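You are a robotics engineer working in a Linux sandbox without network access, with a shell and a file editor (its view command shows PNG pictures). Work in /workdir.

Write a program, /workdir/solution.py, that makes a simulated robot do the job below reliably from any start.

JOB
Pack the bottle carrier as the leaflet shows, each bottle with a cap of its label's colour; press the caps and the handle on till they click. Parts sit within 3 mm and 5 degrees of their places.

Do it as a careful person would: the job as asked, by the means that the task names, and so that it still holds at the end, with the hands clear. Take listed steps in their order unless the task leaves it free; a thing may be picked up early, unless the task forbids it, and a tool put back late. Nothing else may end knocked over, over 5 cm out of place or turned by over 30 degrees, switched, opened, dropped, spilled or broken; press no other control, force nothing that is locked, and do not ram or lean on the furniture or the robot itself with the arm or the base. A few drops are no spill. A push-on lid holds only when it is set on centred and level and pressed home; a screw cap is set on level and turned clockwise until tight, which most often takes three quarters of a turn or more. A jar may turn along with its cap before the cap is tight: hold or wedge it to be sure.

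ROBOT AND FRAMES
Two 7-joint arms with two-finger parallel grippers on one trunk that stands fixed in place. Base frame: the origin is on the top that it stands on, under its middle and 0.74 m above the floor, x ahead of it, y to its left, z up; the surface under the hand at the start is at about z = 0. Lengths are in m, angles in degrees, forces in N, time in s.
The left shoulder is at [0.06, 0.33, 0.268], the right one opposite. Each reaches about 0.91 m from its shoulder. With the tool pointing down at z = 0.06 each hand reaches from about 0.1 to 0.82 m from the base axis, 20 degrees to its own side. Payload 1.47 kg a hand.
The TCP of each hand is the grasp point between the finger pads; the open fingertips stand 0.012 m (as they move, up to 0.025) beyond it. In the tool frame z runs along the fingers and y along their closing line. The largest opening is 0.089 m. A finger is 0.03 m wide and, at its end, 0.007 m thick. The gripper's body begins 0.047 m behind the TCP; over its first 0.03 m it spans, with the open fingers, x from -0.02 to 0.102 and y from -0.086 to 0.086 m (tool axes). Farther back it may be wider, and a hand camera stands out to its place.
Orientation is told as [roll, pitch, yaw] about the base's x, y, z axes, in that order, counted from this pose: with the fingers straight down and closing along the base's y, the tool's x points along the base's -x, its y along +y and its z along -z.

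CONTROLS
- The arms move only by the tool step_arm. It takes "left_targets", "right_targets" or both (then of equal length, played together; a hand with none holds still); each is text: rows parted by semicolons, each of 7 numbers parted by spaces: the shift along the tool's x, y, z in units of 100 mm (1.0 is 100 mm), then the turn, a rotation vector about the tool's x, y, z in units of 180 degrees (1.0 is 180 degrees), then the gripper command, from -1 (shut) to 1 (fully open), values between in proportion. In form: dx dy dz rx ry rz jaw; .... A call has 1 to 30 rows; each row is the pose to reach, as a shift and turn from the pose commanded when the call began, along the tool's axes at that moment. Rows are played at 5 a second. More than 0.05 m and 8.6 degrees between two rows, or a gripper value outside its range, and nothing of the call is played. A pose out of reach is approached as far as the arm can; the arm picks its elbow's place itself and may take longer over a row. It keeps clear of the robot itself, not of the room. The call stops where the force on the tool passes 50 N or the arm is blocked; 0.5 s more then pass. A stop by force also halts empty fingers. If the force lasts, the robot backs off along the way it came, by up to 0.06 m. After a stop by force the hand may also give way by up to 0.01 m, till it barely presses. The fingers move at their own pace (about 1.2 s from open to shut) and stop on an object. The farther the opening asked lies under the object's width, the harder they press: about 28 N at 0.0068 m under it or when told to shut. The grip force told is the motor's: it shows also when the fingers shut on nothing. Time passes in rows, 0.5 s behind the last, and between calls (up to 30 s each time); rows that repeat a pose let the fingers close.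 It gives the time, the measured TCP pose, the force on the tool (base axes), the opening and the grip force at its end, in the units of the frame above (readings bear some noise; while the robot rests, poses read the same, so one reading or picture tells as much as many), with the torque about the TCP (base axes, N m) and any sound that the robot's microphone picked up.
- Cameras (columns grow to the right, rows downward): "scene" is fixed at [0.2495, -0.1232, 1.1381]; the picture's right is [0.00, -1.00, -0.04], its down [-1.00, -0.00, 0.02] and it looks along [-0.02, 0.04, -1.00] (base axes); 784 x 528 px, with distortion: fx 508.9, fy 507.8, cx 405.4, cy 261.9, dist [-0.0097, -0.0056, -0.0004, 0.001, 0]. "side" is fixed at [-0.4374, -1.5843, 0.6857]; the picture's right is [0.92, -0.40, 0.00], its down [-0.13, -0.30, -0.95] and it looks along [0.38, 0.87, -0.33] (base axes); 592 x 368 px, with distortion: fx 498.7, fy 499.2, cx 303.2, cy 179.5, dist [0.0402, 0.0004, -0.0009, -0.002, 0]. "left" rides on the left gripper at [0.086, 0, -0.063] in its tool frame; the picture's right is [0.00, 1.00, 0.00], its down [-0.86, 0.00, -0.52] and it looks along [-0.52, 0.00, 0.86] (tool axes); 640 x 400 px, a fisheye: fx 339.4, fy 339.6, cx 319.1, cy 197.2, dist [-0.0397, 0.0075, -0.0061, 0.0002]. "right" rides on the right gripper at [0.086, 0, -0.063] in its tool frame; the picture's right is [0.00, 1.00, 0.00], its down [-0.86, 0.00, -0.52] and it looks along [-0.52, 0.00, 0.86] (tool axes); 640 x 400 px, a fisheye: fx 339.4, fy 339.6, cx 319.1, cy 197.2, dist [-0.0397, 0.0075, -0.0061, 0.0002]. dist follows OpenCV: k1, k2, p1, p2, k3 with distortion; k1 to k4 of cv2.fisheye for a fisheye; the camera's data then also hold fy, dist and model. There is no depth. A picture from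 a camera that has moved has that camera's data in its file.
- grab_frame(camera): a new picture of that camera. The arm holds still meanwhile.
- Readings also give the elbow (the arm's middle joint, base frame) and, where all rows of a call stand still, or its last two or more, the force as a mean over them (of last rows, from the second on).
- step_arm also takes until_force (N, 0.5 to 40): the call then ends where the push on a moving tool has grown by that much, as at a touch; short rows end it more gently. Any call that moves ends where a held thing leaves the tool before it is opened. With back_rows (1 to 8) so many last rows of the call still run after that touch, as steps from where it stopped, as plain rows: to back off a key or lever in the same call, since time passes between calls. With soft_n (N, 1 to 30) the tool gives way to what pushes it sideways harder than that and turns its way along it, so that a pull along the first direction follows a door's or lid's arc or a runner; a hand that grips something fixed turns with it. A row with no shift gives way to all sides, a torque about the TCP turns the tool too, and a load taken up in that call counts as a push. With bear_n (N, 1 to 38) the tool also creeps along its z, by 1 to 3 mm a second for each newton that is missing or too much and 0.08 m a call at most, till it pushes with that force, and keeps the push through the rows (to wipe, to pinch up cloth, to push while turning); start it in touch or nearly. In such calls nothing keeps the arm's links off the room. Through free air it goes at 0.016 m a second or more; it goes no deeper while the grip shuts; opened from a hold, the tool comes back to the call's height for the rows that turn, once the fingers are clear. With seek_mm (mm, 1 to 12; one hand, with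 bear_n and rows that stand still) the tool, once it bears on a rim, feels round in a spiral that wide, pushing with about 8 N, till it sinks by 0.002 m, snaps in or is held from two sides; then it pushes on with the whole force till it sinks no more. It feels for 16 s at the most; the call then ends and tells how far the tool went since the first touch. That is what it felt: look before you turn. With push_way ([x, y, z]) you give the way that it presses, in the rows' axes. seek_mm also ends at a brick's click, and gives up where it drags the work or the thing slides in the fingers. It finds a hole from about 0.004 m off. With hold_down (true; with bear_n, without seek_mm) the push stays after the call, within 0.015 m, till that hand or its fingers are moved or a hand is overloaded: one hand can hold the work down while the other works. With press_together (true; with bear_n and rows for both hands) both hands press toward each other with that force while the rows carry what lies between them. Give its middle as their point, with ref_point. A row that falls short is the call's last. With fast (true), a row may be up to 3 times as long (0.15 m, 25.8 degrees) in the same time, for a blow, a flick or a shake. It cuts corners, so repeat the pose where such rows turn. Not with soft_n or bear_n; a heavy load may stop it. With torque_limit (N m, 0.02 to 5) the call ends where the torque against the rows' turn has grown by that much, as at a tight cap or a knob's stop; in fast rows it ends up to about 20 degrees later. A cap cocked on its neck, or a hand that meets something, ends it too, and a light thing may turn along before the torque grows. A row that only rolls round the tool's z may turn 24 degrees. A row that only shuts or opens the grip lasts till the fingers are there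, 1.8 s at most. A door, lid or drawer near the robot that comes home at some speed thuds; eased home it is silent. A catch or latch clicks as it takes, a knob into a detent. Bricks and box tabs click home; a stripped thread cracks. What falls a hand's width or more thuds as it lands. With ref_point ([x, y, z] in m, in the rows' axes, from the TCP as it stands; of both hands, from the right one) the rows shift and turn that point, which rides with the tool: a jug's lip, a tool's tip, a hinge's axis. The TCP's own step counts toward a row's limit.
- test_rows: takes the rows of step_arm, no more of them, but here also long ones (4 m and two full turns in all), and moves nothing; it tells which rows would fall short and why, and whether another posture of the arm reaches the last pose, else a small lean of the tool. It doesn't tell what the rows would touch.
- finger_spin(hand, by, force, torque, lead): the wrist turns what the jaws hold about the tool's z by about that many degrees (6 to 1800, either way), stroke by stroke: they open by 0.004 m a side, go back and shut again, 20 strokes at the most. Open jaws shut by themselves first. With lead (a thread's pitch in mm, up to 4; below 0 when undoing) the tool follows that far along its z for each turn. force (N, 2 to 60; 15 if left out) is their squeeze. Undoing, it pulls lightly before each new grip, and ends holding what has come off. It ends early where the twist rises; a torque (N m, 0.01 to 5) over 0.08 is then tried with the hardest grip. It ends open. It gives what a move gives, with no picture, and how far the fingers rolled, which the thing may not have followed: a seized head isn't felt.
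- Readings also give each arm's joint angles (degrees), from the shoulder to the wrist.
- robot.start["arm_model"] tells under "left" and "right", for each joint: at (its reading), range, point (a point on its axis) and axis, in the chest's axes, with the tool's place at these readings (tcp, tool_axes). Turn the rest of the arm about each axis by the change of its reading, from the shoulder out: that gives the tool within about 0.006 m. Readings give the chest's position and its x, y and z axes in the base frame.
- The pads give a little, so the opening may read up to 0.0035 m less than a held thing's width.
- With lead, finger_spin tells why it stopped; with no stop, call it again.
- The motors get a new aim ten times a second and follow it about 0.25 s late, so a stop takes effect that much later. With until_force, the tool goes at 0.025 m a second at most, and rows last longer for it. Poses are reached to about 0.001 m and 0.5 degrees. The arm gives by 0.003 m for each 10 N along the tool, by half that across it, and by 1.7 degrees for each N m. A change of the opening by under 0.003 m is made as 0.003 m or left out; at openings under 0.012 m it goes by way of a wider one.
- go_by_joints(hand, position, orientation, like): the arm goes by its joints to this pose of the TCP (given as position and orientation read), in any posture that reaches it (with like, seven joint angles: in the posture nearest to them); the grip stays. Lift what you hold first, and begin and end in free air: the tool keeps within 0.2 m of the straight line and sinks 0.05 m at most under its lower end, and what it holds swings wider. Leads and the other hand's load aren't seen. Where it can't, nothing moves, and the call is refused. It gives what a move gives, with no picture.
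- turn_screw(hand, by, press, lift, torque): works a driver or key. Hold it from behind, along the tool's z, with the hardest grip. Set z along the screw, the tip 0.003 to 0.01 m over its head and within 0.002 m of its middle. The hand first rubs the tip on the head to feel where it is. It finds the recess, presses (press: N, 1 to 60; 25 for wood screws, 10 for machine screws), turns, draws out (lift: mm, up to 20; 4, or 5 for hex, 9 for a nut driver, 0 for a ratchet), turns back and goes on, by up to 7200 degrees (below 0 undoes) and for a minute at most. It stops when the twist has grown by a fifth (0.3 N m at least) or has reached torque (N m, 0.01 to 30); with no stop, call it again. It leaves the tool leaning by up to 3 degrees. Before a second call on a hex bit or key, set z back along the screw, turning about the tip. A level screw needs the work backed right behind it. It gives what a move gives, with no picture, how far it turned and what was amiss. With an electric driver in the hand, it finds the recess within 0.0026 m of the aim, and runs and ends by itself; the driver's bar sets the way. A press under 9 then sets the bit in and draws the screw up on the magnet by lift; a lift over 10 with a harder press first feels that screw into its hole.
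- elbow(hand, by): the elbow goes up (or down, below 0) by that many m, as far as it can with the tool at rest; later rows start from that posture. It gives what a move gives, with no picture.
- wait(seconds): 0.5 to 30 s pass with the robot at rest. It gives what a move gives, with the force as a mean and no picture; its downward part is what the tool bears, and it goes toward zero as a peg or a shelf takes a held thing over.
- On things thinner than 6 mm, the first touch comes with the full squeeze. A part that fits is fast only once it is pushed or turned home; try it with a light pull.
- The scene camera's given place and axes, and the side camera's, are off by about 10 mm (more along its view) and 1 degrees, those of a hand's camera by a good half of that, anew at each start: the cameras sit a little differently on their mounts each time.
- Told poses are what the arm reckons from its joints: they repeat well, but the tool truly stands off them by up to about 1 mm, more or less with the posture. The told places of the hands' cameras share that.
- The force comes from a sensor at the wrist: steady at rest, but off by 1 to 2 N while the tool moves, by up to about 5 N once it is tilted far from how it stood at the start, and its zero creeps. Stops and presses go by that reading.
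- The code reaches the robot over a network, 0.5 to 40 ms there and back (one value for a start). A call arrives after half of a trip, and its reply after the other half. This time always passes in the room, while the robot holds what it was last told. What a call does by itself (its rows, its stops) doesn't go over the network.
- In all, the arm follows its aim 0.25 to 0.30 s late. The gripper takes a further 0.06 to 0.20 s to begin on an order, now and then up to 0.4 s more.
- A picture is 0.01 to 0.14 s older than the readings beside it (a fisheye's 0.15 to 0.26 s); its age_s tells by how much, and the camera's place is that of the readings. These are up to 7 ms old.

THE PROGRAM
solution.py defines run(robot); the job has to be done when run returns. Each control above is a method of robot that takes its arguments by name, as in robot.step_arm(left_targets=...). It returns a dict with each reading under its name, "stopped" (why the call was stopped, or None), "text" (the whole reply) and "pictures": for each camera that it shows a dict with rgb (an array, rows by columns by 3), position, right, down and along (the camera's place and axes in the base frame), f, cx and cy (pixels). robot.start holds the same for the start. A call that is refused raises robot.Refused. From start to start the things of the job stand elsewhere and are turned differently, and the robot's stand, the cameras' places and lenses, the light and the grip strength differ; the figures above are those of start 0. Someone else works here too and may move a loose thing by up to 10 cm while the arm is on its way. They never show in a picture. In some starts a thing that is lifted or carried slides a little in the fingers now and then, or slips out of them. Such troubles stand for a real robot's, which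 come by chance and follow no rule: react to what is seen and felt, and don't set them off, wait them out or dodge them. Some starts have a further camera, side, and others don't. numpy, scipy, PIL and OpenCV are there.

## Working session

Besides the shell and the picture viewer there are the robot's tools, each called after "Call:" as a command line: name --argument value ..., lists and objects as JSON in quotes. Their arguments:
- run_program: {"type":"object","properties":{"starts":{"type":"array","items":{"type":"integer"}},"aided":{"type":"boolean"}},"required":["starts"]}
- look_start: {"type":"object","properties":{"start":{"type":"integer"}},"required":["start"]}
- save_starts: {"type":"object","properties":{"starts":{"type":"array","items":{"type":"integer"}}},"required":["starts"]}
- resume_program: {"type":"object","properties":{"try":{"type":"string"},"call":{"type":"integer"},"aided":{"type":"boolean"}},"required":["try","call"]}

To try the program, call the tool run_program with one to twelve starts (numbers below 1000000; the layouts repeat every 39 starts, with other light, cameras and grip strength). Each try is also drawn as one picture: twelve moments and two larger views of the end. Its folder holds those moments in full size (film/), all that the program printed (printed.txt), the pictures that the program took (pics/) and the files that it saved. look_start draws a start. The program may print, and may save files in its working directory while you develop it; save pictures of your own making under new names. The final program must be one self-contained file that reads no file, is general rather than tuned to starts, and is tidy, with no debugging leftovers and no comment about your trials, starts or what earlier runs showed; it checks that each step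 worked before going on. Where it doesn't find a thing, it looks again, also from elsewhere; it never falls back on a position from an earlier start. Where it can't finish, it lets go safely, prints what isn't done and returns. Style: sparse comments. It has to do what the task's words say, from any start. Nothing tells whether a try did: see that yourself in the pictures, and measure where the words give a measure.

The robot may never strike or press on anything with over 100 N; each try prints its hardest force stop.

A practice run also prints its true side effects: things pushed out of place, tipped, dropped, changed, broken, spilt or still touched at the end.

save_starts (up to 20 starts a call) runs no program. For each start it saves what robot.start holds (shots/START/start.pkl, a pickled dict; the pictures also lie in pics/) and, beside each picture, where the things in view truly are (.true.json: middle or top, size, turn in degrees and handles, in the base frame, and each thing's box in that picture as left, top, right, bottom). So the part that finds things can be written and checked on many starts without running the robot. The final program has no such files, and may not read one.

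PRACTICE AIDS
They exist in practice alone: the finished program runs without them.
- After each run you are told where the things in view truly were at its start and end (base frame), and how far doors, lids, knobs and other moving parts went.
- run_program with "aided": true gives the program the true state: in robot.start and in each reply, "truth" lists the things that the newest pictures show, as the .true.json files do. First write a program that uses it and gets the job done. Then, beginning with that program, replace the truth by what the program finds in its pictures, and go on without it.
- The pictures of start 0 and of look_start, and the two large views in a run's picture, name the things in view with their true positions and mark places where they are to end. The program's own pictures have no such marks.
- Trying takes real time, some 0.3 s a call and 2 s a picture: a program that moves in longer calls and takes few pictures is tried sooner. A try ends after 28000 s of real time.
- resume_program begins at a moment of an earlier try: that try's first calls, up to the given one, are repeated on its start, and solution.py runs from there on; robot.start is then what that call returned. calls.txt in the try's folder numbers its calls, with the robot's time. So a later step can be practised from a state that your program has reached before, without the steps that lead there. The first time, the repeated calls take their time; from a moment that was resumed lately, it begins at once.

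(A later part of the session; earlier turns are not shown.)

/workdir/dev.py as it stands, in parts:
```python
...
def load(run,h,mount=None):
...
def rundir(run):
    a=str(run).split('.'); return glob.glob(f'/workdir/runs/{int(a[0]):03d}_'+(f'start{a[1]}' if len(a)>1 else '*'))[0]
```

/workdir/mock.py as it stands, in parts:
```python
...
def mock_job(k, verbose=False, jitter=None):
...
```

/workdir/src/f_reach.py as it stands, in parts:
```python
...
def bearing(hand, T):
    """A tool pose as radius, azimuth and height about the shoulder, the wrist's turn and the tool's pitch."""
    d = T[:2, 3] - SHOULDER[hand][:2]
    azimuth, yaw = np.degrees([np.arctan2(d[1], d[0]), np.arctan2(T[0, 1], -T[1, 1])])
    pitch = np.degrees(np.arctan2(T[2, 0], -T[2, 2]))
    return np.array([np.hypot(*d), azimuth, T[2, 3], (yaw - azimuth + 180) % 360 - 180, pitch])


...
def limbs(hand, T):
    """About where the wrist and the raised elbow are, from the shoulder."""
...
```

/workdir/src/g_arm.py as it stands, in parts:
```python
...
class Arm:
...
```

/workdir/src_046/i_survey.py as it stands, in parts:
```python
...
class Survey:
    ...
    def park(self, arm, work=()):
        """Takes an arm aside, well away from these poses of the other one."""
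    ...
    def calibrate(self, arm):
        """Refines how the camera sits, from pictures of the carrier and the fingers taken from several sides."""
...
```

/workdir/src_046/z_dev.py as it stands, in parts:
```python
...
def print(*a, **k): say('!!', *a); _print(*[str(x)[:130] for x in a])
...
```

Call:
run_program --starts '[51,92,111,127,61,62,63,64,65,66,67,68]'

```text
start 51: the program ran to its end; ended at 1432 s after 1010 calls; force stops 0; side effects: none; picture: runs/048_start51/film.png
truly, at the start (base frame, m): wooden bottle carrier middle [0.207, 0.293, 0.089], turned -110.0 degrees; long divider middle [0.359, 0.013, 0.038], turned -65.0 degrees; short divider middle [0.287, -0.021, 0.038], turned -65.0 degrees; short divider middle [0.323, -0.004, 0.038], turned -65.0 degrees; oil bottle middle [0.3, 0.461, 0.063], turned -178.0 degrees; oil bottle middle [0.218, 0.73, 0.063], turned -29.0 degrees; vinegar bottle middle [0.242, 0.563, 0.063], turned 174.0 degrees; vinegar bottle middle [0.093, 0.452, 0.063], turned -31.0 degrees; must bottle middle [0.13, 0.575, 0.063], turned -150.0 degrees; must bottle middle [0.37, 0.242, 0.063], turned 132.0 degrees; green bottle cap middle [0.415, 0.157, 0.014], turned 59.0 degrees; green bottle cap middle [0.071, 0.065, 0.014], turned -48.0 degrees; red bottle cap middle [0.148, 0.139, 0.014], turned 147.0 degrees; red bottle cap middle [0.301, 0.12, 0.014], turned -157.0 degrees; blue bottle cap middle [0.434, -0.132, 0.014], turned -144.0 degrees; blue bottle cap middle [0.43, 0.02, 0.014], turned -55.0 degrees
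truly, at the end (base frame, m): wooden bottle carrier middle [0.21, 0.29, 0.089], turned -110.0 degrees; long divider middle [0.21, 0.29, 0.038], turned -110.0 degrees; short divider middle [0.218, 0.313, 0.038], turned -20.0 degrees; short divider middle [0.201, 0.267, 0.038], turned -20.0 degrees; oil bottle middle [0.204, 0.344, 0.071], turned -170.0 degrees; oil bottle middle [0.25, 0.327, 0.071], turned -166.0 degrees; vinegar bottle middle [0.187, 0.299, 0.071], turned 108.0 degrees; vinegar bottle middle [0.233, 0.281, 0.071], turned -155.0 degrees; must bottle middle [0.17, 0.252, 0.071], turned 70.0 degrees; must bottle middle [0.216, 0.235, 0.071], turned 171.0 degrees; green bottle cap middle [0.204, 0.344, 0.124], turned 129.0 degrees; green bottle cap middle [0.25, 0.327, 0.124], turned -128.0 degrees; red bottle cap middle [0.233, 0.281, 0.124], turned -178.0 degrees; red bottle cap middle [0.187, 0.299, 0.124], turned -128.0 degrees; blue bottle cap middle [0.216, 0.235, 0.124], turned -76.0 degrees; blue bottle cap middle [0.17, 0.252, 0.124], turned -75.0 degrees
look round: the left arm stopped in row 18 (left hand): the arm was blocked (arm near the robot's body); the commanded pose is now
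look round: the left arm stopped in row 19 (left hand): the arm was blocked (arm near the robot's body); the commanded pose is now
look round: the left arm stopped in row 19 (left hand): the arm was blocked (arm near the robot's body); the commanded pose is now
look round: the left arm stopped in row 18 (left hand): the arm was blocked (arm near the robot's body); the commanded pose is now
look round: the left arm stopped in row 18 (left hand): the arm was blocked (arm near the robot's body); the commanded pose is now
look round: the left arm stopped in row 18 (left hand): the arm was blocked (arm near the robot's body); the commanded pose is now
look round: the left arm stopped in row 18 (left hand): the arm was blocked (arm near the robot's body); the commanded pose is now
look round: the left arm stopped in row 19 (left hand): the arm was blocked (arm near the robot's body); the commanded pose is now
red cap: the red cap is not where it was
The carrier is packed.

start 92: the program ran to its end; ended at 1017 s after 672 calls; force stops 0; side effects: none; picture: runs/048_start92/film.png
truly, at the start (base frame, m): wooden bottle carrier middle [0.272, -0.105, 0.089], turned -118.0 degrees; long divider middle [0.465, -0.41, 0.038], turned -113.0 degrees; short divider middle [0.392, -0.379, 0.038], turned -113.0 degrees; short divider middle [0.428, -0.394, 0.038], turned -113.0 degrees; oil bottle middle [0.354, 0.061, 0.063], turned -37.0 degrees; oil bottle middle [0.44, 0.238, 0.063], turned -15.0 degrees; vinegar bottle middle [0.345, 0.312, 0.063], turned 44.0 degrees; vinegar bottle middle [0.428, 0.163, 0.063], turned 173.0 degrees; must bottle middle [0.459, -0.073, 0.063], turned 171.0 degrees; must bottle middle [0.308, 0.139, 0.063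], turned -35.0 degrees; green bottle cap middle [0.187, -0.334, 0.014], turned 22.0 degrees; green bottle cap middle [0.295, -0.491, 0.014], turned 77.0 degrees; red bottle cap middle [0.428, -0.205, 0.014], turned -96.0 degrees; red bottle cap middle [0.196, -0.251, 0.014], turned 36.0 degrees; blue bottle cap middle [0.142, -0.228, 0.014], turned -174.0 degrees; blue bottle cap middle [0.268, -0.33, 0.014], turned 136.0 degrees
truly, at the end (base frame, m): wooden bottle carrier middle [0.275, -0.106, 0.089], turned -118.0 degrees; long divider middle [0.276, -0.106, 0.038], turned -118.0 degrees; short divider middle [0.287, -0.084, 0.038], turned 152.0 degrees; short divider middle [0.264, -0.128, 0.038], turned 152.0 degrees; oil bottle middle [0.277, -0.051, 0.071], turned -66.0 degrees; oil bottle middle [0.32, -0.075, 0.071], turned -74.0 degrees; vinegar bottle middle [0.254, -0.095, 0.071], turned -28.0 degrees; vinegar bottle middle [0.297, -0.118, 0.071], turned 130.0 degrees; must bottle middle [0.275, -0.161, 0.071], turned 159.0 degrees; must bottle middle [0.231, -0.137, 0.071], turned -3.0 degrees; green bottle cap middle [0.32, -0.075, 0.124], turned -35.0 degrees; green bottle cap middle [0.277, -0.051, 0.124], turned 170.0 degrees; red bottle cap middle [0.254, -0.095, 0.124], turned -52.0 degrees; red bottle cap middle [0.297, -0.118, 0.124], turned 121.0 degrees; blue bottle cap middle [0.275, -0.161, 0.124], turned 128.0 degrees; blue bottle cap middle [0.231, -0.137, 0.124], turned -162.0 degrees
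handle: the left arm stopped in row 4 (left hand): the held thing left the tool; the commanded pose is now the measured one
The handle fell
The carrier is packed.

start 111: the program ran to its end; ended at 1039 s after 684 calls; force stops 0; side effects: none; picture: runs/048_start111/film.png
truly, at the start (base frame, m): wooden bottle carrier middle [0.405, 0.339, 0.089], turned 37.0 degrees; long divider middle [0.435, 0.602, 0.038], turned 39.0 degrees; short divider middle [0.486, 0.54, 0.038], turned 39.0 degrees; short divider middle [0.46, 0.571, 0.038], turned 39.0 degrees; oil bottle middle [0.505, 0.236, 0.063], turned -26.0 degrees; oil bottle middle [0.202, 0.134, 0.063], turned 166.0 degrees; vinegar bottle middle [0.104, 0.061, 0.063], turned 116.0 degrees; vinegar bottle middle [0.154, -0.078, 0.063], turned 130.0 degrees; must bottle middle [0.357, 0.106, 0.063], turned 171.0 degrees; must bottle middle [0.351, -0.055, 0.063], turned 179.0 degrees; green bottle cap middle [0.527, 0.297, 0.014], turned 116.0 degrees; green bottle cap middle [0.594, 0.474, 0.014], turned -156.0 degrees; red bottle cap middle [0.596, 0.542, 0.014], turned -162.0 degrees; red bottle cap middle [0.336, 0.206, 0.014], turned 74.0 degrees; blue bottle cap middle [0.7, 0.478, 0.014], turned -120.0 degrees; blue bottle cap middle [0.58, 0.274, 0.014], turned -143.0 degrees
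truly, at the end (base frame, m): wooden bottle carrier middle [0.406, 0.336, 0.089], turned 37.0 degrees; long divider middle [0.406, 0.336, 0.038], turned -143.0 degrees; short divider middle [0.425, 0.351, 0.038], turned -53.0 degrees; short divider middle [0.386, 0.321, 0.038], turned -53.0 degrees; oil bottle middle [0.352, 0.326, 0.071], turned -35.0 degrees; oil bottle middle [0.381, 0.287, 0.071], turned -129.0 degrees; vinegar bottle middle [0.392, 0.355, 0.071], turned 113.0 degrees; vinegar bottle middle [0.421, 0.317, 0.071], turned 171.0 degrees; must bottle middle [0.46, 0.346, 0.071], turned -91.0 degrees; must bottle middle [0.431, 0.385, 0.071], turned -131.0 degrees; green bottle cap middle [0.381, 0.287, 0.124], turned 94.0 degrees; green bottle cap middle [0.352, 0.326, 0.124], turned -29.0 degrees; red bottle cap middle [0.392, 0.355, 0.124], turned -125.0 degrees; red bottle cap middle [0.421, 0.317, 0.124], turned 140.0 degrees; blue bottle cap middle [0.431, 0.385, 0.124], turned -23.0 degrees; blue bottle cap middle [0.46, 0.346, 0.124], turned -126.0 degrees
The carrier is packed.

start 127: the program ran to its end; ended at 1347 s after 869 calls; force stops 0; side effects: none; picture: runs/048_start127/film.png
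truly, at the start (base frame, m): wooden bottle carrier middle [0.575, -0.057, 0.089], turned -75.0 degrees; long divider middle [0.756, 0.134, 0.038], turned -25.0 degrees; short divider middle [0.723, 0.061, 0.038], turned -25.0 degrees; short divider middle [0.74, 0.098, 0.038], turned -25.0 degrees; oil bottle middle [0.334, -0.205, 0.063], turned -29.0 degrees; oil bottle middle [0.27, 0.171, 0.063], turned -80.0 degrees; vinegar bottle middle [0.136, -0.01, 0.063], turned 97.0 degrees; vinegar bottle middle [0.528, -0.205, 0.063], turned -7.0 degrees; must bottle middle [0.453, 0.152, 0.063], turned 166.0 degrees; must bottle middle [0.432, 0.081, 0.063], turned 140.0 degrees; green bottle cap middle [0.842, 0.209, 0.014], turned 139.0 degrees; green bottle cap middle [0.415, 0.002, 0.014], turned 128.0 degrees; red bottle cap middle [0.699, 0.004, 0.014], turned 140.0 degrees; red bottle cap middle [0.792, -0.17, 0.014], turned -43.0 degrees; blue bottle cap middle [0.721, -0.059, 0.014], turned 112.0 degrees; blue bottle cap middle [0.73, -0.151, 0.014], turned 29.0 degrees
truly, at the end (base frame, m): wooden bottle carrier middle [0.579, -0.056, 0.089], turned -76.0 degrees; long divider middle [0.578, -0.056, 0.038], turned -76.0 degrees; short divider middle [0.573, -0.032, 0.038], turned 14.0 degrees; short divider middle [0.585, -0.08, 0.038], turned 14.0 degrees; oil bottle middle [0.543, -0.014, 0.071], turned 15.0 degrees; oil bottle middle [0.59, -0.003, 0.071], turned -176.0 degrees; vinegar bottle middle [0.602, -0.05, 0.071], turned 37.0 degrees; vinegar bottle middle [0.555, -0.062, 0.071], turned 96.0 degrees; must bottle middle [0.615, -0.098, 0.071], turned 61.0 degrees; must bottle middle [0.568, -0.109, 0.071], turned 49.0 degrees; green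 bottle cap middle [0.59, -0.003, 0.124], turned 63.0 degrees; green bottle cap middle [0.543, -0.014, 0.124], turned 126.0 degrees; red bottle cap middle [0.602, -0.05, 0.124], turned 180.0 degrees; red bottle cap middle [0.555, -0.062, 0.124], turned -43.0 degrees; blue bottle cap middle [0.615, -0.098, 0.124], turned 157.0 degrees; blue bottle cap middle [0.568, -0.109, 0.124], turned -18.0 degrees
green cap: the green cap did not go in
green cap: the green cap did not go in
green cap: the green cap did not go in
red cap: the red cap is not where it was
The carrier is packed.

start 61: the program ran to its end; ended at 923 s after 602 calls; force stops 0; side effects: none; picture: runs/048_start61/film.png
truly, at the start (base frame, m): wooden bottle carrier middle [0.268, -0.185, 0.089], turned -88.0 degrees; long divider middle [0.357, -0.386, 0.038], turned -98.0 degrees; short divider middle [0.278, -0.376, 0.038], turned -98.0 degrees; short divider middle [0.317, -0.381, 0.038], turned -98.0 degrees; oil bottle middle [0.344, 0.121, 0.063], turned -167.0 degrees; oil bottle middle [0.109, -0.008, 0.063], turned 116.0 degrees; vinegar bottle middle [0.306, 0.008, 0.063], turned 176.0 degrees; vinegar bottle middle [0.372, 0.028, 0.063], turned -12.0 degrees; must bottle middle [0.077, -0.186, 0.063], turned -160.0 degrees; must bottle middle [0.039, 0.095, 0.063], turned -63.0 degrees; green bottle cap middle [0.176, -0.683, 0.014], turned 51.0 degrees; green bottle cap middle [0.14, -0.42, 0.014], turned 54.0 degrees; red bottle cap middle [0.189, -0.461, 0.014], turned -163.0 degrees; red bottle cap middle [0.266, -0.539, 0.014], turned 40.0 degrees; blue bottle cap middle [0.201, -0.36, 0.014], turned 152.0 degrees; blue bottle cap middle [0.435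, -0.309, 0.014], turned -171.0 degrees
truly, at the end (base frame, m): wooden bottle carrier middle [0.269, -0.184, 0.089], turned -88.0 degrees; long divider middle [0.268, -0.184, 0.038], turned -88.0 degrees; short divider middle [0.269, -0.209, 0.038], turned 2.0 degrees; short divider middle [0.268, -0.16, 0.038], turned 2.0 degrees; oil bottle middle [0.242, -0.137, 0.071], turned -165.0 degrees; oil bottle middle [0.291, -0.135, 0.071], turned -137.0 degrees; vinegar bottle middle [0.292, -0.183, 0.071], turned 119.0 degrees; vinegar bottle middle [0.245, -0.185, 0.071], turned 50.0 degrees; must bottle middle [0.245, -0.233, 0.071], turned -143.0 degrees; must bottle middle [0.295, -0.232, 0.071], turned 173.0 degrees; green bottle cap middle [0.242, -0.137, 0.124], turned 173.0 degrees; green bottle cap middle [0.291, -0.135, 0.124], turned 81.0 degrees; red bottle cap middle [0.292, -0.183, 0.124], turned -70.0 degrees; red bottle cap middle [0.245, -0.185, 0.124], turned 132.0 degrees; blue bottle cap middle [0.295, -0.232, 0.124], turned -147.0 degrees; blue bottle cap middle [0.245, -0.233, 0.124], turned -154.0 degrees
The carrier is packed.

start 62: the program ran to its end; ended at 1047 s after 702 calls; force stops 0; side effects: none; picture: runs/048_start62/film.png
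truly, at the start (base frame, m): wooden bottle carrier middle [0.343, 0.117, 0.089], turned -35.0 degrees; long divider middle [0.411, -0.08, 0.038], turned -96.0 degrees; short divider middle [0.332, -0.072, 0.038], turned -96.0 degrees; short divider middle [0.371, -0.076, 0.038], turned -96.0 degrees; oil bottle middle [0.473, 0.38, 0.063], turned -161.0 degrees; oil bottle middle [0.34, 0.267, 0.063], turned 106.0 degrees; vinegar bottle middle [0.46, 0.28, 0.063], turned -162.0 degrees; vinegar bottle middle [0.306, 0.374, 0.063], turned 77.0 degrees; must bottle middle [0.166, 0.538, 0.063], turned 135.0 degrees; must bottle middle [0.18, 0.191, 0.063], turned 78.0 degrees; green bottle cap middle [0.226, -0.014, 0.014], turned -176.0 degrees; green bottle cap middle [0.288, -0.258, 0.014], turned -13.0 degrees; red bottle cap middle [0.284, -0.018, 0.014], turned 170.0 degrees; red bottle cap middle [0.113, 0.115, 0.014], turned -90.0 degrees; blue bottle cap middle [0.17, 0.286, 0.014], turned -116.0 degrees; blue bottle cap middle [0.513, -0.16, 0.014], turned 170.0 degrees
truly, at the end (base frame, m): wooden bottle carrier middle [0.342, 0.118, 0.089], turned -36.0 degrees; long divider middle [0.342, 0.118, 0.038], turned -36.0 degrees; short divider middle [0.322, 0.132, 0.038], turned -126.0 degrees; short divider middle [0.362, 0.103, 0.038], turned -126.0 degrees; oil bottle middle [0.317, 0.167, 0.071], turned 178.0 degrees; oil bottle middle [0.289, 0.127, 0.071], turned 55.0 degrees; vinegar bottle middle [0.357, 0.137, 0.071], turned 176.0 degrees; vinegar bottle middle [0.328, 0.097, 0.071], turned 11.0 degrees; must bottle middle [0.368, 0.068, 0.071], turned 71.0 degrees; must bottle middle [0.397, 0.109, 0.071], turned 87.0 degrees; green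 bottle cap middle [0.289, 0.127, 0.124], turned -148.0 degrees; green bottle cap middle [0.317, 0.167, 0.124], turned -5.0 degrees; red bottle cap middle [0.328, 0.097, 0.124], turned -136.0 degrees; red bottle cap middle [0.357, 0.137, 0.124], turned -53.0 degrees; blue bottle cap middle [0.397, 0.109, 0.124], turned 144.0 degrees; blue bottle cap middle [0.368, 0.069, 0.124], turned 167.0 degrees
long divider: the long divider turned in the fingers
The carrier is packed.

start 63: the program ran to its end; ended at 956 s after 623 calls; force stops 0; side effects: none; picture: runs/048_start63/film.png
truly, at the start (base frame, m): wooden bottle carrier middle [0.304, 0.076, 0.089], turned 171.0 degrees; long divider middle [0.426, -0.206, 0.038], turned -92.0 degrees; short divider middle [0.346, -0.204, 0.038], turned -92.0 degrees; short divider middle [0.386, -0.205, 0.038], turned -92.0 degrees; oil bottle middle [0.266, 0.291, 0.063], turned 101.0 degrees; oil bottle middle [0.18, 0.29, 0.063], turned -171.0 degrees; vinegar bottle middle [0.395, 0.464, 0.063], turned -79.0 degrees; vinegar bottle middle [0.244, -0.089, 0.063], turned -77.0 degrees; must bottle middle [0.494, 0.327, 0.063], turned 4.0 degrees; must bottle middle [0.158, 0.068, 0.063], turned -134.0 degrees; green bottle cap middle [0.186, -0.179, 0.014], turned -95.0 degrees; green bottle cap middle [0.302, -0.132, 0.014], turned 136.0 degrees; red bottle cap middle [0.39, -0.045, 0.014], turned -158.0 degrees; red bottle cap middle [0.136, -0.25, 0.014], turned -62.0 degrees; blue bottle cap middle [0.246, -0.161, 0.014], turned -173.0 degrees; blue bottle cap middle [0.478, -0.271, 0.014], turned -77.0 degrees
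truly, at the end (base frame, m): wooden bottle carrier middle [0.306, 0.078, 0.089], turned 170.0 degrees; long divider middle [0.306, 0.078, 0.038], turned 170.0 degrees; short divider middle [0.282, 0.082, 0.038], turned -100.0 degrees; short divider middle [0.33, 0.074, 0.038], turned -100.0 degrees; oil bottle middle [0.253, 0.063, 0.071], turned 77.0 degrees; oil bottle middle [0.262, 0.11, 0.071], turned -149.0 degrees; vinegar bottle middle [0.311, 0.103, 0.071], turned -151.0 degrees; vinegar bottle middle [0.302, 0.054, 0.071], turned -42.0 degrees; must bottle middle [0.351, 0.046, 0.071], turned 24.0 degrees; must bottle middle [0.359, 0.094, 0.071], turned -23.0 degrees; green bottle cap middle [0.262, 0.11, 0.124], turned -92.0 degrees; green bottle cap middle [0.253, 0.063, 0.124], turned 142.0 degrees; red bottle cap middle [0.302, 0.054, 0.124], turned 175.0 degrees; red bottle cap middle [0.311, 0.103, 0.124], turned -99.0 degrees; blue bottle cap middle [0.359, 0.094, 0.124], turned 147.0 degrees; blue bottle cap middle [0.351, 0.046, 0.124], turned -56.0 degrees
The carrier is packed.

start 64: the program ran to its end; ended at 1020 s after 673 calls; force stops 0; side effects: none; picture: runs/048_start64/film.png
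truly, at the start (base frame, m): wooden bottle carrier middle [0.287, 0.025, 0.089], turned 179.0 degrees; long divider middle [0.373, -0.127, 0.038], turned -92.0 degrees; short divider middle [0.293, -0.125, 0.038], turned -92.0 degrees; short divider middle [0.333, -0.126, 0.038], turned -92.0 degrees; oil bottle middle [0.26, 0.259, 0.063], turned -51.0 degrees; oil bottle middle [0.27, 0.503, 0.063], turned 38.0 degrees; vinegar bottle middle [0.261, 0.184, 0.063], turned -129.0 degrees; vinegar bottle middle [0.132, 0.132, 0.063], turned -58.0 degrees; must bottle middle [0.059, 0.223, 0.063], turned 85.0 degrees; must bottle middle [0.374, 0.407, 0.063], turned 9.0 degrees; green bottle cap middle [0.068, -0.143, 0.014], turned -14.0 degrees; green bottle cap middle [0.106, -0.191, 0.014], turned 121.0 degrees; red bottle cap middle [0.457, -0.171, 0.014], turned 155.0 degrees; red bottle cap middle [0.304, -0.233, 0.014], turned 46.0 degrees; blue bottle cap middle [0.168, -0.339, 0.014], turned -80.0 degrees; blue bottle cap middle [0.203, -0.204, 0.014], turned -42.0 degrees
truly, at the end (base frame, m): wooden bottle carrier middle [0.288, 0.025, 0.089], turned 180.0 degrees; long divider middle [0.288, 0.024, 0.038], turned 180.0 degrees; short divider middle [0.312, 0.025, 0.038], turned -90.0 degrees; short divider middle [0.263, 0.024, 0.038], turned -90.0 degrees; oil bottle middle [0.337, 0.0, 0.071], turned -20.0 degrees; oil bottle middle [0.337, 0.049, 0.071], turned -38.0 degrees; vinegar bottle middle [0.288, 0.048, 0.071], turned -84.0 degrees; vinegar bottle middle [0.289, -0.001, 0.071], turned -57.0 degrees; must bottle middle [0.24, 0.0, 0.071], turned 145.0 degrees; must bottle middle [0.239, 0.048, 0.071], turned 24.0 degrees; green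 bottle cap middle [0.337, 0.049, 0.124], turned 47.0 degrees; green bottle cap middle [0.337, 0.0, 0.124], turned 85.0 degrees; red bottle cap middle [0.289, -0.001, 0.124], turned -154.0 degrees; red bottle cap middle [0.288, 0.048, 0.124], turned 76.0 degrees; blue bottle cap middle [0.24, 0.0, 0.124], turned -94.0 degrees; blue bottle cap middle [0.239, 0.048, 0.124], turned -42.0 degrees
handle: the handle did not go in
The carrier is packed.

start 65: the program ran to its end; ended at 1004 s after 657 calls; force stops 0; side effects: none; picture: runs/048_start65/film.png
truly, at the start (base frame, m): wooden bottle carrier middle [0.244, -0.293, 0.089], turned 94.0 degrees; long divider middle [0.426, -0.635, 0.038], turned -119.0 degrees; short divider middle [0.356, -0.596, 0.038], turned -119.0 degrees; short divider middle [0.391, -0.615, 0.038], turned -119.0 degrees; oil bottle middle [0.141, -0.217, 0.063], turned 86.0 degrees; oil bottle middle [0.26, -0.076, 0.063], turned 39.0 degrees; vinegar bottle middle [0.195, 0.007, 0.063], turned 26.0 degrees; vinegar bottle middle [0.059, -0.206, 0.063], turned -169.0 degrees; must bottle middle [0.423, -0.218, 0.063], turned -11.0 degrees; must bottle middle [0.06, -0.097, 0.063], turned 72.0 degrees; green bottle cap middle [0.236, -0.629, 0.014], turned 125.0 degrees; green bottle cap middle [0.258, -0.44, 0.014], turned 98.0 degrees; red bottle cap middle [0.391, -0.447, 0.014], turned 144.0 degrees; red bottle cap middle [0.19, -0.478, 0.014], turned -25.0 degrees; blue bottle cap middle [0.084, -0.546, 0.014], turned -82.0 degrees; blue bottle cap middle [0.156, -0.526, 0.014], turned 177.0 degrees
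truly, at the end (base frame, m): wooden bottle carrier middle [0.246, -0.292, 0.089], turned 94.0 degrees; long divider middle [0.246, -0.291, 0.038], turned -86.0 degrees; short divider middle [0.244, -0.267, 0.038], turned 4.0 degrees; short divider middle [0.248, -0.316, 0.038], turned 4.0 degrees; oil bottle middle [0.267, -0.242, 0.071], turned 0.0 degrees; oil bottle middle [0.218, -0.244, 0.071], turned 59.0 degrees; vinegar bottle middle [0.222, -0.293, 0.071], turned -29.0 degrees; vinegar bottle middle [0.27, -0.29, 0.071], turned 135.0 degrees; must bottle middle [0.225, -0.342, 0.071], turned -82.0 degrees; must bottle middle [0.274, -0.339, 0.071], turned 34.0 degrees; green bottle cap middle [0.218, -0.244, 0.124], turned -145.0 degrees; green bottle cap middle [0.267, -0.242, 0.124], turned 118.0 degrees; red bottle cap middle [0.222, -0.293, 0.124], turned 156.0 degrees; red bottle cap middle [0.27, -0.29, 0.124], turned 24.0 degrees; blue bottle cap middle [0.274, -0.339, 0.124], turned 56.0 degrees; blue bottle cap middle [0.225, -0.342, 0.124], turned -164.0 degrees
blue bottle: the right arm stopped in row 4 (right hand): the held thing left the tool; the commanded pose is now the measured one
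The blue bottle fell
green cap: the green cap is not where it was
The carrier is packed.

start 66: the program ran to its end; ended at 1222 s after 772 calls; force stops 0; side effects: none; picture: runs/048_start66/film.png
truly, at the start (base frame, m): wooden bottle carrier middle [0.286, -0.002, 0.089], turned -91.0 degrees; long divider middle [0.377, -0.314, 0.038], turned -82.0 degrees; short divider middle [0.297, -0.325, 0.038], turned -82.0 degrees; short divider middle [0.337, -0.319, 0.038], turned -82.0 degrees; oil bottle middle [0.448, -0.003, 0.063], turned -83.0 degrees; oil bottle middle [0.28, 0.306, 0.063], turned -33.0 degrees; vinegar bottle middle [0.172, 0.25, 0.063], turned 121.0 degrees; vinegar bottle middle [0.39, -0.184, 0.063], turned 91.0 degrees; must bottle middle [0.513, 0.278, 0.063], turned -103.0 degrees; must bottle middle [0.402, -0.083, 0.063], turned -97.0 degrees; green bottle cap middle [0.227, -0.148, 0.014], turned 30.0 degrees; green bottle cap middle [0.184, -0.335, 0.014], turned 105.0 degrees; red bottle cap middle [0.298, -0.435, 0.014], turned -83.0 degrees; red bottle cap middle [0.228, -0.201, 0.014], turned -21.0 degrees; blue bottle cap middle [0.444, -0.285, 0.014], turned 115.0 degrees; blue bottle cap middle [0.14, -0.067, 0.014], turned 165.0 degrees
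truly, at the end (base frame, m): wooden bottle carrier middle [0.289, -0.001, 0.089], turned -91.0 degrees; long divider middle [0.289, -0.001, 0.038], turned 89.0 degrees; short divider middle [0.289, -0.026, 0.038], turned -1.0 degrees; short divider middle [0.29, 0.023, 0.038], turned -1.0 degrees; oil bottle middle [0.266, 0.048, 0.071], turned -69.0 degrees; oil bottle middle [0.314, 0.046, 0.071], turned -79.0 degrees; vinegar bottle middle [0.314, -0.003, 0.071], turned 150.0 degrees; vinegar bottle middle [0.266, 0.0, 0.071], turned 167.0 degrees; must bottle middle [0.313, -0.051, 0.071], turned 155.0 degrees; must bottle middle [0.265, -0.05, 0.071], turned -113.0 degrees; green bottle cap middle [0.266, 0.048, 0.124], turned -17.0 degrees; green bottle cap middle [0.314, 0.046, 0.124], turned 91.0 degrees; red bottle cap middle [0.314, -0.003, 0.124], turned 124.0 degrees; red bottle cap middle [0.266, 0.0, 0.124], turned -6.0 degrees; blue bottle cap middle [0.313, -0.051, 0.124], turned 126.0 degrees; blue bottle cap middle [0.265, -0.05, 0.124], turned 164.0 degrees
short divider: the right arm stopped in row 4 (right hand): the held thing left the tool; the commanded pose is now the measured o
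The short divider fell
blue bottle: the left arm stopped in row 4 (left hand): the held thing left the tool; the commanded pose is now the measured one
The blue bottle fell
red cap: the right arm stopped in row 7 (right hand): the held thing left the tool; the commanded pose is now the measured one
The red cap fell
The carrier is packed.

start 67: the program ran to its end; ended at 962 s after 602 calls; force stops 0; side effects: none; picture: runs/048_start67/film.png
truly, at the start (base frame, m): wooden bottle carrier middle [0.338, 0.089, 0.089], turned 80.0 degrees; long divider middle [0.362, -0.114, 0.038], turned -123.0 degrees; short divider middle [0.295, -0.071, 0.038], turned -123.0 degrees; short divider middle [0.329, -0.093, 0.038], turned -123.0 degrees; oil bottle middle [0.451, 0.36, 0.063], turned -122.0 degrees; oil bottle middle [0.292, 0.511, 0.063], turned -28.0 degrees; vinegar bottle middle [0.167, 0.478, 0.063], turned 14.0 degrees; vinegar bottle middle [0.164, 0.269, 0.063], turned -122.0 degrees; must bottle middle [0.302, 0.586, 0.063], turned 99.0 degrees; must bottle middle [0.388, 0.234, 0.063], turned 83.0 degrees; green bottle cap middle [0.079, -0.029, 0.014], turned 174.0 degrees; green bottle cap middle [0.299, 0.236, 0.014], turned 153.0 degrees; red bottle cap middle [0.154, 0.158, 0.014], turned 35.0 degrees; red bottle cap middle [0.165, 0.209, 0.014], turned 84.0 degrees; blue bottle cap middle [0.246, -0.24, 0.014], turned -102.0 degrees; blue bottle cap middle [0.153, -0.1, 0.014], turned -16.0 degrees
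truly, at the end (base frame, m): wooden bottle carrier middle [0.34, 0.089, 0.089], turned 80.0 degrees; long divider middle [0.34, 0.089, 0.038], turned -100.0 degrees; short divider middle [0.336, 0.064, 0.038], turned -10.0 degrees; short divider middle [0.344, 0.113, 0.038], turned 170.0 degrees; oil bottle middle [0.325, 0.14, 0.071], turned 123.0 degrees; oil bottle middle [0.372, 0.133, 0.071], turned -132.0 degrees; vinegar bottle middle [0.315, 0.093, 0.071], turned -161.0 degrees; vinegar bottle middle [0.364, 0.084, 0.071], turned -147.0 degrees; must bottle middle [0.308, 0.044, 0.071], turned -15.0 degrees; must bottle middle [0.356, 0.036, 0.071], turned -80.0 degrees; green bottle cap middle [0.372, 0.133, 0.124], turned 130.0 degrees; green bottle cap middle [0.325, 0.14, 0.124], turned 9.0 degrees; red bottle cap middle [0.315, 0.093, 0.124], turned 41.0 degrees; red bottle cap middle [0.364, 0.084, 0.124], turned 75.0 degrees; blue bottle cap middle [0.356, 0.036, 0.124], turned -96.0 degrees; blue bottle cap middle [0.308, 0.044, 0.124], turned -26.0 degrees
The carrier is packed.

start 68: the program ran to its end; ended at 1087 s after 704 calls; force stops 0; side effects: none; picture: runs/048_start68/film.png
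truly, at the start (base frame, m): wooden bottle carrier middle [0.291, -0.041, 0.089], turned -90.0 degrees; long divider middle [0.398, -0.298, 0.038], turned -69.0 degrees; short divider middle [0.324, -0.327, 0.038], turned -69.0 degrees; short divider middle [0.361, -0.312, 0.038], turned -69.0 degrees; oil bottle middle [0.116, -0.05, 0.063], turned 139.0 degrees; oil bottle middle [0.136, 0.228, 0.063], turned -128.0 degrees; vinegar bottle middle [0.344, 0.392, 0.063], turned 35.0 degrees; vinegar bottle middle [0.193, 0.121, 0.063], turned -94.0 degrees; must bottle middle [0.217, 0.26, 0.063], turned 27.0 degrees; must bottle middle [0.327, 0.104, 0.063], turned -174.0 degrees; green bottle cap middle [0.453, -0.406, 0.014], turned 114.0 degrees; green bottle cap middle [0.305, -0.225, 0.014], turned -85.0 degrees; red bottle cap middle [0.167, -0.273, 0.014], turned -69.0 degrees; red bottle cap middle [0.213, -0.334, 0.014], turned 176.0 degrees; blue bottle cap middle [0.42, -0.027, 0.014], turned -59.0 degrees; blue bottle cap middle [0.24, -0.409, 0.014], turned 178.0 degrees
truly, at the end (base frame, m): wooden bottle carrier middle [0.293, -0.04, 0.089], turned -90.0 degrees; long divider middle [0.293, -0.04, 0.038], turned 90.0 degrees; short divider middle [0.294, -0.016, 0.038], turned 0.0 degrees; short divider middle [0.293, -0.065, 0.038], turned 0.0 degrees; oil bottle middle [0.269, 0.008, 0.071], turned 125.0 degrees; oil bottle middle [0.318, 0.008, 0.071], turned -143.0 degrees; vinegar bottle middle [0.318, -0.04, 0.071], turned -28.0 degrees; vinegar bottle middle [0.268, -0.041, 0.071], turned -139.0 degrees; must bottle middle [0.319, -0.089, 0.071], turned -47.0 degrees; must bottle middle [0.27, -0.09, 0.071], turned 82.0 degrees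; green bottle cap middle [0.318, 0.008, 0.124], turned -155.0 degrees; green bottle cap middle [0.269, 0.008, 0.124], turned -100.0 degrees; red bottle cap middle [0.318, -0.04, 0.124], turned -39.0 degrees; red bottle cap middle [0.268, -0.041, 0.124], turned -168.0 degrees; blue bottle cap middle [0.27, -0.09, 0.124], turned -14.0 degrees; blue bottle cap middle [0.5, -0.454, 0.012], turned 61.0 degrees
blue cap: the right arm stopped in row 11 (right hand): the held thing left the tool; the commanded pose is now the measured one
The blue cap fell
blue cap: go_by_joints was refused: it found no way there; nothing moved
blue cap: go_by_joints was refused: it found no way there; nothing moved
blue cap: go_by_joints was refused: it found no way there; nothing moved
blue cap: go_by_joints was refused: it found no way there; nothing moved
blue cap: go_by_joints was refused: it found no way there; nothing moved
blue cap: go_by_joints was refused: it found no way there; nothing moved
blue cap: go_by_joints was refused: it found no way there; nothing moved
blue cap: go_by_joints was refused: it found no way there; nothing moved
Stopped: the blue cap failed too often
go_by_joints was refused: it found no way there; nothing moved
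Not done: blue cap, handle
```

```bash
cd /workdir; grep -v "grip 0\|peck\|rim \|measure" runs/048_start68/log.txt | tail -42 | cut -c1-190; echo; grep -v "grip 0" runs/048_start51/log.txt | head -50 | cut -c1-190
```

```text
[537 t816 p70] check_load 0.78 [ 0.04 -0.11 28.88  0.03  0.19 -0.  ] 0.0231
[537 t816 p70] go_to_seat [ 0.32 49.03  0.18 41.6  -0.19]
[541 t822 p70]    push 0.0 at [-0.33 -0.19  0.43] rot [0.14 0.21 0.28] F [ 0.4 -0.2  1.5] M [-0.01 -0.05 -0.01]
[542 t825 p70]    heard snap
[544 t827 p70] pack blue cap
[549 t837 p71] go_over ===== blue cap right bcap(240,-408) direct [  0.2  -23.54   0.03  -6.44 -10.  ]
[559 t855 p72]    heard thud
[559 t855 p72] pack blue cap
[560 t856 p72] !! The blue cap fell
[568 t865 p74] see None +bcap^(458,17)
[580 t880 p75] see left ~bcap^(469,-39)57
[605 t914 p76] go_over ===== blue cap right bcap^(470,-39) INDIRECT [  0.51  38.05   0.03  62.04 -30.  ]
[616 t937 p77] check_load 0.39 [-14.73  -0.58  28.2    0.02 -60.    -0.03] 0.0239
[620 t951 p77] set_down bcap(325,175) [  0.56  63.2    0.23 -33.24  60.  ]
[622 t956 p77]    UNTWIST right [ 24.2 -16.6  42.1 126.  -56.8  27.8  82.8] [61.7, -20.1, -1.2, 105.3, -0.4, 94.7, 0.3] None
[626 t960 p78] see right ~bcap^^(325,174)27
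[633 t968 p79] go_over ===== blue cap right bcap^^(325,174) INDIRECT [  0.56  63.22   0.03 -33.24  60.  ]
[642 t989 p79]    UNTWIST right [ 77.4 -11.5  -4.6 124.3 -71.   39.3  90.2] [62.3, -19.8, -1.7, 104.9, -0.5, 95.0, 0.6] None
[650 t999 p79]    elbow right 0.3 [0.2391, -0.3488, 0.5048]
[652 t1000 p80] check_load 0.39 [ 10.65   0.58  13.44 155.77  -0.04  90.09] 0.0239
[656 t1014 p80] set_down bcap^(512,-462) [  0.47 -16.12   0.23 -13.94 -29.91]
[663 t1020 p81] go_over ===== blue cap right bcap^(512,-461) INDIRECT [  0.44 -15.27   0.03 -14.1   60.  ]
[671 t1037 p81] !! blue cap: go_by_joints was refused: it found no way there; nothing moved
[671 t1037 p81] pack blue cap
[673 t1040 p81] !! blue cap: go_by_joints was refused: it found no way there; nothing moved
[673 t1040 p81] pack blue cap
[675 t1043 p81] !! blue cap: go_by_joints was refused: it found no way there; nothing moved
[675 t1043 p81] pack blue cap
[677 t1046 p81] !! blue cap: go_by_joints was refused: it found no way there; nothing moved
[677 t1046 p81] pack blue cap
[679 t1048 p81] !! blue cap: go_by_joints was refused: it found no way there; nothing moved
[679 t1048 p81] pack blue cap
[681 t1051 p81] !! blue cap: go_by_joints was refused: it found no way there; nothing moved
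[681 t1051 p81] pack blue cap
[683 t1054 p81] !! blue cap: go_by_joints was refused: it found no way there; nothing moved
[683 t1054 p81] pack blue cap
[685 t1057 p81] !! blue cap: go_by_joints was refused: it found no way there; nothing moved
[685 t1057 p81] !! Stopped: the blue cap failed too often
[686 t1059 p81] !! go_by_joints was refused: it found no way there; nothing moved
[692 t1083 p81]    UNTWIST right [ -81.8  -46.6   38.9  132.9 -114.3  -36.   133.8] [-14.9, -19.8, 0.0, 105.0, -0.2, 95.0, 0.2] None
[695 t1087 p81] !! Not done: blue cap, handle
[695 t1087 p81] end cpu 94

[4 t2 p2] see left +car(206,293) +gbot(219,731) +gbot(301,461) +rbot(93,451) +rbot(242,563) +bbot(130,574)
[8 t8 p4] see right +lea(508,271) +bbot(368,244) +gcap(414,157) +bcap(434,-132) +bcap(430,20) +han(417,404)
[9 t8 p5] see None +rac(343,-28) +gcap(89,34) +rcap(163,110) +rcap(319,95)
[24 t39 p7]    elbow left 0.3 [-0.21, 0.3089, 0.392]
[26 t40 p8] see left ~gcap(70,62)34 ~rcap(148,138)32
[29 t47 p8]    elbow left 0.3 [-0.1831, 0.2939, 0.4351]
[31 t48 p9] see left ~rac(331,-22)14 ~rcap(302,119)29
[34 t55 p9] !! look round: the left arm stopped in row 18 (left hand): the arm was blocked (arm near the robot's body); the commanded pose is now the measured one
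[38 t57 p11] see left ~rac(322,-6)18
[50 t71 p15]    elbow left 0.3 [-0.077, 0.334, 0.5317]
[52 t74 p15]    elbow left 0.3 [-0.161, 0.2811, 0.461]
[57 t82 p16]    elbow left 0.3 [-0.2071, 0.3429, 0.398]
[62 t90 p17]    elbow left 0.3 [-0.1812, 0.2781, 0.4349]
[67 t97 p18] !! look round: the left arm stopped in row 19 (left hand): the arm was blocked (arm near the robot's body); the commanded pose is now the measured one
[84 t116 p24]    elbow left 0.3 [-0.1312, 0.2201, 0.4681]
[89 t123 p25]    elbow left 0.3 [-0.2079, 0.327, 0.3977]
[94 t132 p26]    elbow left 0.3 [-0.1781, 0.26, 0.4321]
[99 t139 p27] !! look round: the left arm stopped in row 19 (left hand): the arm was blocked (arm near the robot's body); the commanded pose is now the measured one
[116 t158 p33]    elbow left 0.3 [-0.1509, 0.2561, 0.465]
[121 t165 p34]    elbow left 0.3 [-0.2039, 0.364, 0.4001]
[130 t180 p36] !! look round: the left arm stopped in row 18 (left hand): the arm was blocked (arm near the robot's body); the commanded pose is now the measured one
[147 t200 p42]    elbow left 0.3 [-0.161, 0.282, 0.4611]
[152 t207 p43]    elbow left 0.3 [-0.2071, 0.3431, 0.399]
[157 t215 p44]    elbow left 0.3 [-0.181, 0.2761, 0.434]
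[162 t223 p45] !! look round: the left arm stopped in row 18 (left hand): the arm was blocked (arm near the robot's body); the commanded pose is now the measured one
[178 t239 p51]    elbow left 0.3 [-0.0679, 0.3119, 0.536]
[180 t243 p51]    elbow left 0.3 [-0.1618, 0.2811, 0.4612]
[185 t250 p52]    elbow left 0.3 [-0.2071, 0.34, 0.398]
[190 t258 p53]    elbow left 0.3 [-0.1812, 0.2761, 0.4341]
[195 t266 p54] !! look round: the left arm stopped in row 18 (left hand): the arm was blocked (arm near the robot's body); the commanded pose is now the measured one
[212 t284 p60]    elbow left 0.3 [-0.163, 0.289, 0.4612]
[217 t291 p61]    elbow left 0.3 [-0.203, 0.369, 0.4009]
[226 t306 p63] !! look round: the left arm stopped in row 18 (left hand): the arm was blocked (arm near the robot's body); the commanded pose is now the measured one
[243 t325 p69]    elbow left 0.3 [-0.1609, 0.28, 0.461]
[248 t332 p70]    elbow left 0.3 [-0.2071, 0.3409, 0.3999]
[253 t340 p71]    elbow left 0.3 [-0.1808, 0.2772, 0.4351]
[258 t348 p72] !! look round: the left arm stopped in row 19 (left hand): the arm was blocked (arm near the robot's body); the commanded pose is now the measured one
[275 t363 p78]    elbow left 0.3 [-0.024, 0.2651, 0.546]
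[279 t369 p78]    elbow left 0.3 [-0.142, 0.2368, 0.4661]
[284 t376 p79]    elbow left 0.3 [-0.2089, 0.31, 0.3949]
[289 t385 p80]    elbow left 0.3 [-0.1841, 0.3149, 0.4379]
[294 t392 p81]    elbow left 0.3 [-0.211, 0.3049, 0.389]
[296 t393 p82] calibrate left [-5.02  1.21 13.03 -0.03  0.37  0.07] [206.96 292.37   0.     0.     0.    70.09]
[300 t400 p82]    elbow left 0.3 [-0.0191, 0.2741, 0.5491]
[302 t404 p82]    test_rows right hand would fall short: row 29, 30 (row 29: the arm would meet the other arm; short by 0.061 m and 0.0 degrees; no clear posture reaches the last
[303 t404 p82]    test_rows right hand would fall short: row 29, 30 (row 29: the arm would meet the other arm; short by 0.056 m and 0.0 degrees; no clear posture reaches the last
[304 t404 p82]    test_rows right hand would fall short: row 29, 30 (row 29: the arm would meet the other arm; short by 0.064 m and 0.0 degrees; no clear posture reaches the last
[305 t404 p82]    test_rows right hand would fall short: row 28, 29, 30 (row 28: the arm would meet the other arm; short by 0.04 m and 0.0 degrees; no clear posture reaches the l
[331 t439 p85]    test_rows right hand would fall short: row 24, 25, 26, 27, 28, 29, 30 (row 24: the arm would meet the other arm; short by 0.002 m and 6.0 degrees; no clear post
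[332 t439 p85]    test_rows right hand would fall short: row 22, 23, 24, 25, 26, 27, 28, 29, 30 (row 22: the arm would meet the other arm; short by 0.001 m and 3.0 degrees; no cl
```

```bash
cd /workdir; cat > t70.py <<'E'
from mock import *
for n in (53,54,55,56,57,58,59,60,61,62,63):
    try: d=pickle.load(open(rundir('48.51')+f'/s{n:03d}.pkl','rb')); print(n,d['hand'],bearing(d['hand'],d['tool']),np.linalg.norm(limbs(d['hand'],d['tool'])[0]))
    except OSError: pass
j=mock_job(12); w=j.world; arm=j.arms['left']
_t=Arm.travel
def travel(self,path,room):
    print('route',len(path),self.bearing,'->',bearing(self.hand,path[-1]))
    for i,T in enumerate(path):
        if i%3==0 and len(path)>17: print('    ',i,bearing(self.hand,T),'span %.3f'%np.linalg.norm(limbs(self.hand,T)[0]),limbs(self.hand,T)[0])
    _t(self,path,room)
for a in j.arms.values(): j.park(a)
Arm.travel=travel
j.calibrate(arm)
E
OMP_NUM_THREADS=1 python t70.py | head -70; sed -n '189,197p' runs/048_start51/calls.txt; python - <<'E'
import pickle,numpy as np
np.set_printoptions(suppress=True,precision=2)
st=pickle.load(open('/workdir/runs/048_start68/state673.pkl','rb')); r=st['arms']['right']['reply']; print(r['text'])
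E
```

```text
53 left [  0.15 -14.06   0.23 -26.04   0.1 ] 0.21999332808791228
54 left [ 0.17 -6.99  0.3  46.99  0.1 ] 0.29092789883449555
55 left [  0.28 -12.47   0.25  97.47   0.3 ] 0.307285450504915
56 left [  0.28 -12.47   0.25  97.47   0.3 ] 0.307285450504915
57 right [  0.4  -69.95   0.36   0.15   0.1 ] 0.46820154830342736
58 right [  0.4  -69.95   0.36   0.15   0.1 ] 0.46820154830342736
61 left [   0.16    7.4     0.27 -107.74   19.9 ] 0.2819971330100633
62 left [  0.15 -14.23   0.23 -25.97   0.  ] 0.21973081778556824
63 left [ 0.17 -6.81  0.3  46.71  0.1 ] 0.29062523900529413
route 32 [ 0.4  70.    0.36  0.    0.  ] -> [   0.16    7.82    0.27 -107.82   20.  ]
     0 [ 0.4  70.    0.36  0.    0.  ] span 0.469 [0.11 0.3  0.34]
     3 [ 0.4  70.    0.27  0.    0.  ] span 0.409 [0.11 0.3  0.25]
     6 [  0.38  61.89   0.27 -14.06   2.61] span 0.386 [0.14 0.26 0.25]
     9 [  0.37  53.78   0.27 -28.13   5.22] span 0.365 [0.15 0.23 0.24]
     12 [  0.35  45.67   0.27 -42.19   7.83] span 0.349 [0.16 0.19 0.24]
     15 [  0.34  37.56   0.27 -56.26  10.43] span 0.338 [0.17 0.17 0.24]
     18 [  0.32  29.45   0.27 -70.32  13.04] span 0.334 [0.18 0.15 0.24]
     21 [  0.31  21.34   0.27 -84.38  15.65] span 0.335 [0.19 0.13 0.24]
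     24 [  0.29  13.23   0.27 -98.45  18.26] span 0.341 [0.21 0.11 0.25]
     27 [   0.25    7.82    0.27 -107.82   20.  ] span 0.327 [0.19 0.09 0.25]
     30 [   0.16    7.82    0.27 -107.82   20.  ] span 0.282 [0.11 0.07 0.25]
route 19 [   0.16    7.82    0.27 -107.82   20.  ] -> [  0.15 -14.28   0.23 -25.72   0.  ]
     0 [   0.16    7.82    0.27 -107.82   20.  ] span 0.282 [0.11 0.07 0.25]
     3 [   0.25    7.82    0.26 -107.82   20.  ] span 0.316 [0.19 0.09 0.23]
     6 [  0.28   2.91   0.25 -89.58  15.56] span 0.308 [0.2  0.06 0.22]
     9 [  0.28  -4.45   0.25 -62.21   8.89] span 0.291 [0.19 0.01 0.22]
     12 [  0.28 -11.82   0.25 -34.85   2.22] span 0.300 [ 0.19 -0.04  0.23]
     15 [  0.22 -14.28   0.24 -25.72   0.  ] span 0.258 [ 0.14 -0.03  0.22]
     18 [  0.15 -14.28   0.23 -25.72   0.  ] span 0.219 [ 0.07 -0.02  0.21]
route 21 [  0.15 -14.28   0.23 -25.72   0.  ] -> [ 0.17 -6.87  0.3  46.87 -0.  ]
     0 [  0.15 -14.28   0.23 -25.72  -0.  ] span 0.219 [ 0.07 -0.02  0.21]
     3 [  0.25 -14.28   0.24 -25.72   0.  ] span 0.282 [ 0.17 -0.04  0.22]
     6 [  0.28 -12.93   0.25 -12.52   0.  ] span 0.307 [ 0.2  -0.05  0.23]
     9 [  0.28 -10.91   0.25   7.28   0.  ] span 0.307 [ 0.2  -0.04  0.23]
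     12 [ 0.28 -8.89  0.25 27.07  0.  ] span 0.307 [ 0.2  -0.03  0.23]
     15 [ 0.28 -6.87  0.25 46.87  0.  ] span 0.307 [ 0.2  -0.02  0.23]
     18 [ 0.2  -6.87  0.28 46.87  0.  ] span 0.290 [ 0.12 -0.01  0.26]
route 19 [ 0.17 -6.87  0.3  46.87 -0.  ] -> [  0.15 -13.81   0.23 113.81  -0.  ]
     0 [ 0.17 -6.87  0.3  46.87  0.  ] span 0.290 [ 0.09 -0.01  0.28]
     3 [ 0.25 -6.87  0.26 46.87 -0.  ] span 0.298 [ 0.17 -0.02  0.24]
     6 [ 0.28 -8.42  0.25 61.75 -0.  ] span 0.307 [ 0.2  -0.03  0.23]
     9 [  0.28 -10.73   0.25  84.06  -0.  ] span 0.307 [ 0.2  -0.04  0.23]
     12 [  0.28 -13.04   0.25 106.38  -0.  ] span 0.307 [ 0.2  -0.05  0.23]
     15 [  0.22 -13.81   0.24 113.81   0.  ] span 0.258 [ 0.14 -0.03  0.22]
     18 [  0.15 -13.81   0.23 113.81  -0.  ] span 0.219 [ 0.07 -0.02  0.21]
189 256.9 s step_arm
190 257.9 s elbow
191 258.9 s wait
192 258.9 s grab_frame
193 259.4 s test_rows
194 264.0 s step_arm
195 265.6 s step_arm
196 266.6 s wait
197 266.6 s grab_frame
time: 1039.8
left_position: [0.1978, 0.7055, 0.3609]
left_orientation: [0.1, 0.1, -110.0]
left_wrist_force: [0.5, 0.4, 0.0]
left_mean force: [0.42, 0.32, -0.13]
left_wrist_torque: [-0.06, 0.07, 0.0]
left_finger_gap: 0.0389
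left_finger_force: 0.0
left_joint angles: [-54.6, -15.4, -12.9, 110.6, -3.3, 84.3, 3.2]
left_elbow: [0.034, 0.3139, 0.564]
right_position: [0.4863, -0.4461, 0.3802]
right_orientation: [0.2, 60.1, 151.0]
right_wrist_force: [0.1, -0.4, -0.2]
right_mean force: [0.13, -0.45, -0.27]
right_wrist_torque: [0.03, 0.0, -0.07]
right_finger_gap: 0.0239
right_finger_force: 28.0
right_joint angles: [-80.5, -46.0, 38.5, 132.9, -115.3, -34.9, 134.6]
right_elbow: [0.062, -0.1449, 0.5012]
right joints allow a turn about the tool's z of: [50.0, -360.0]
chest position: [-0.0002, 0.0002, 0.268]
chest axes: [[1.0, 0.0, 0.0], [0.0, 1.0, 0.0], [0.0, 0.0, 1.0]]
```

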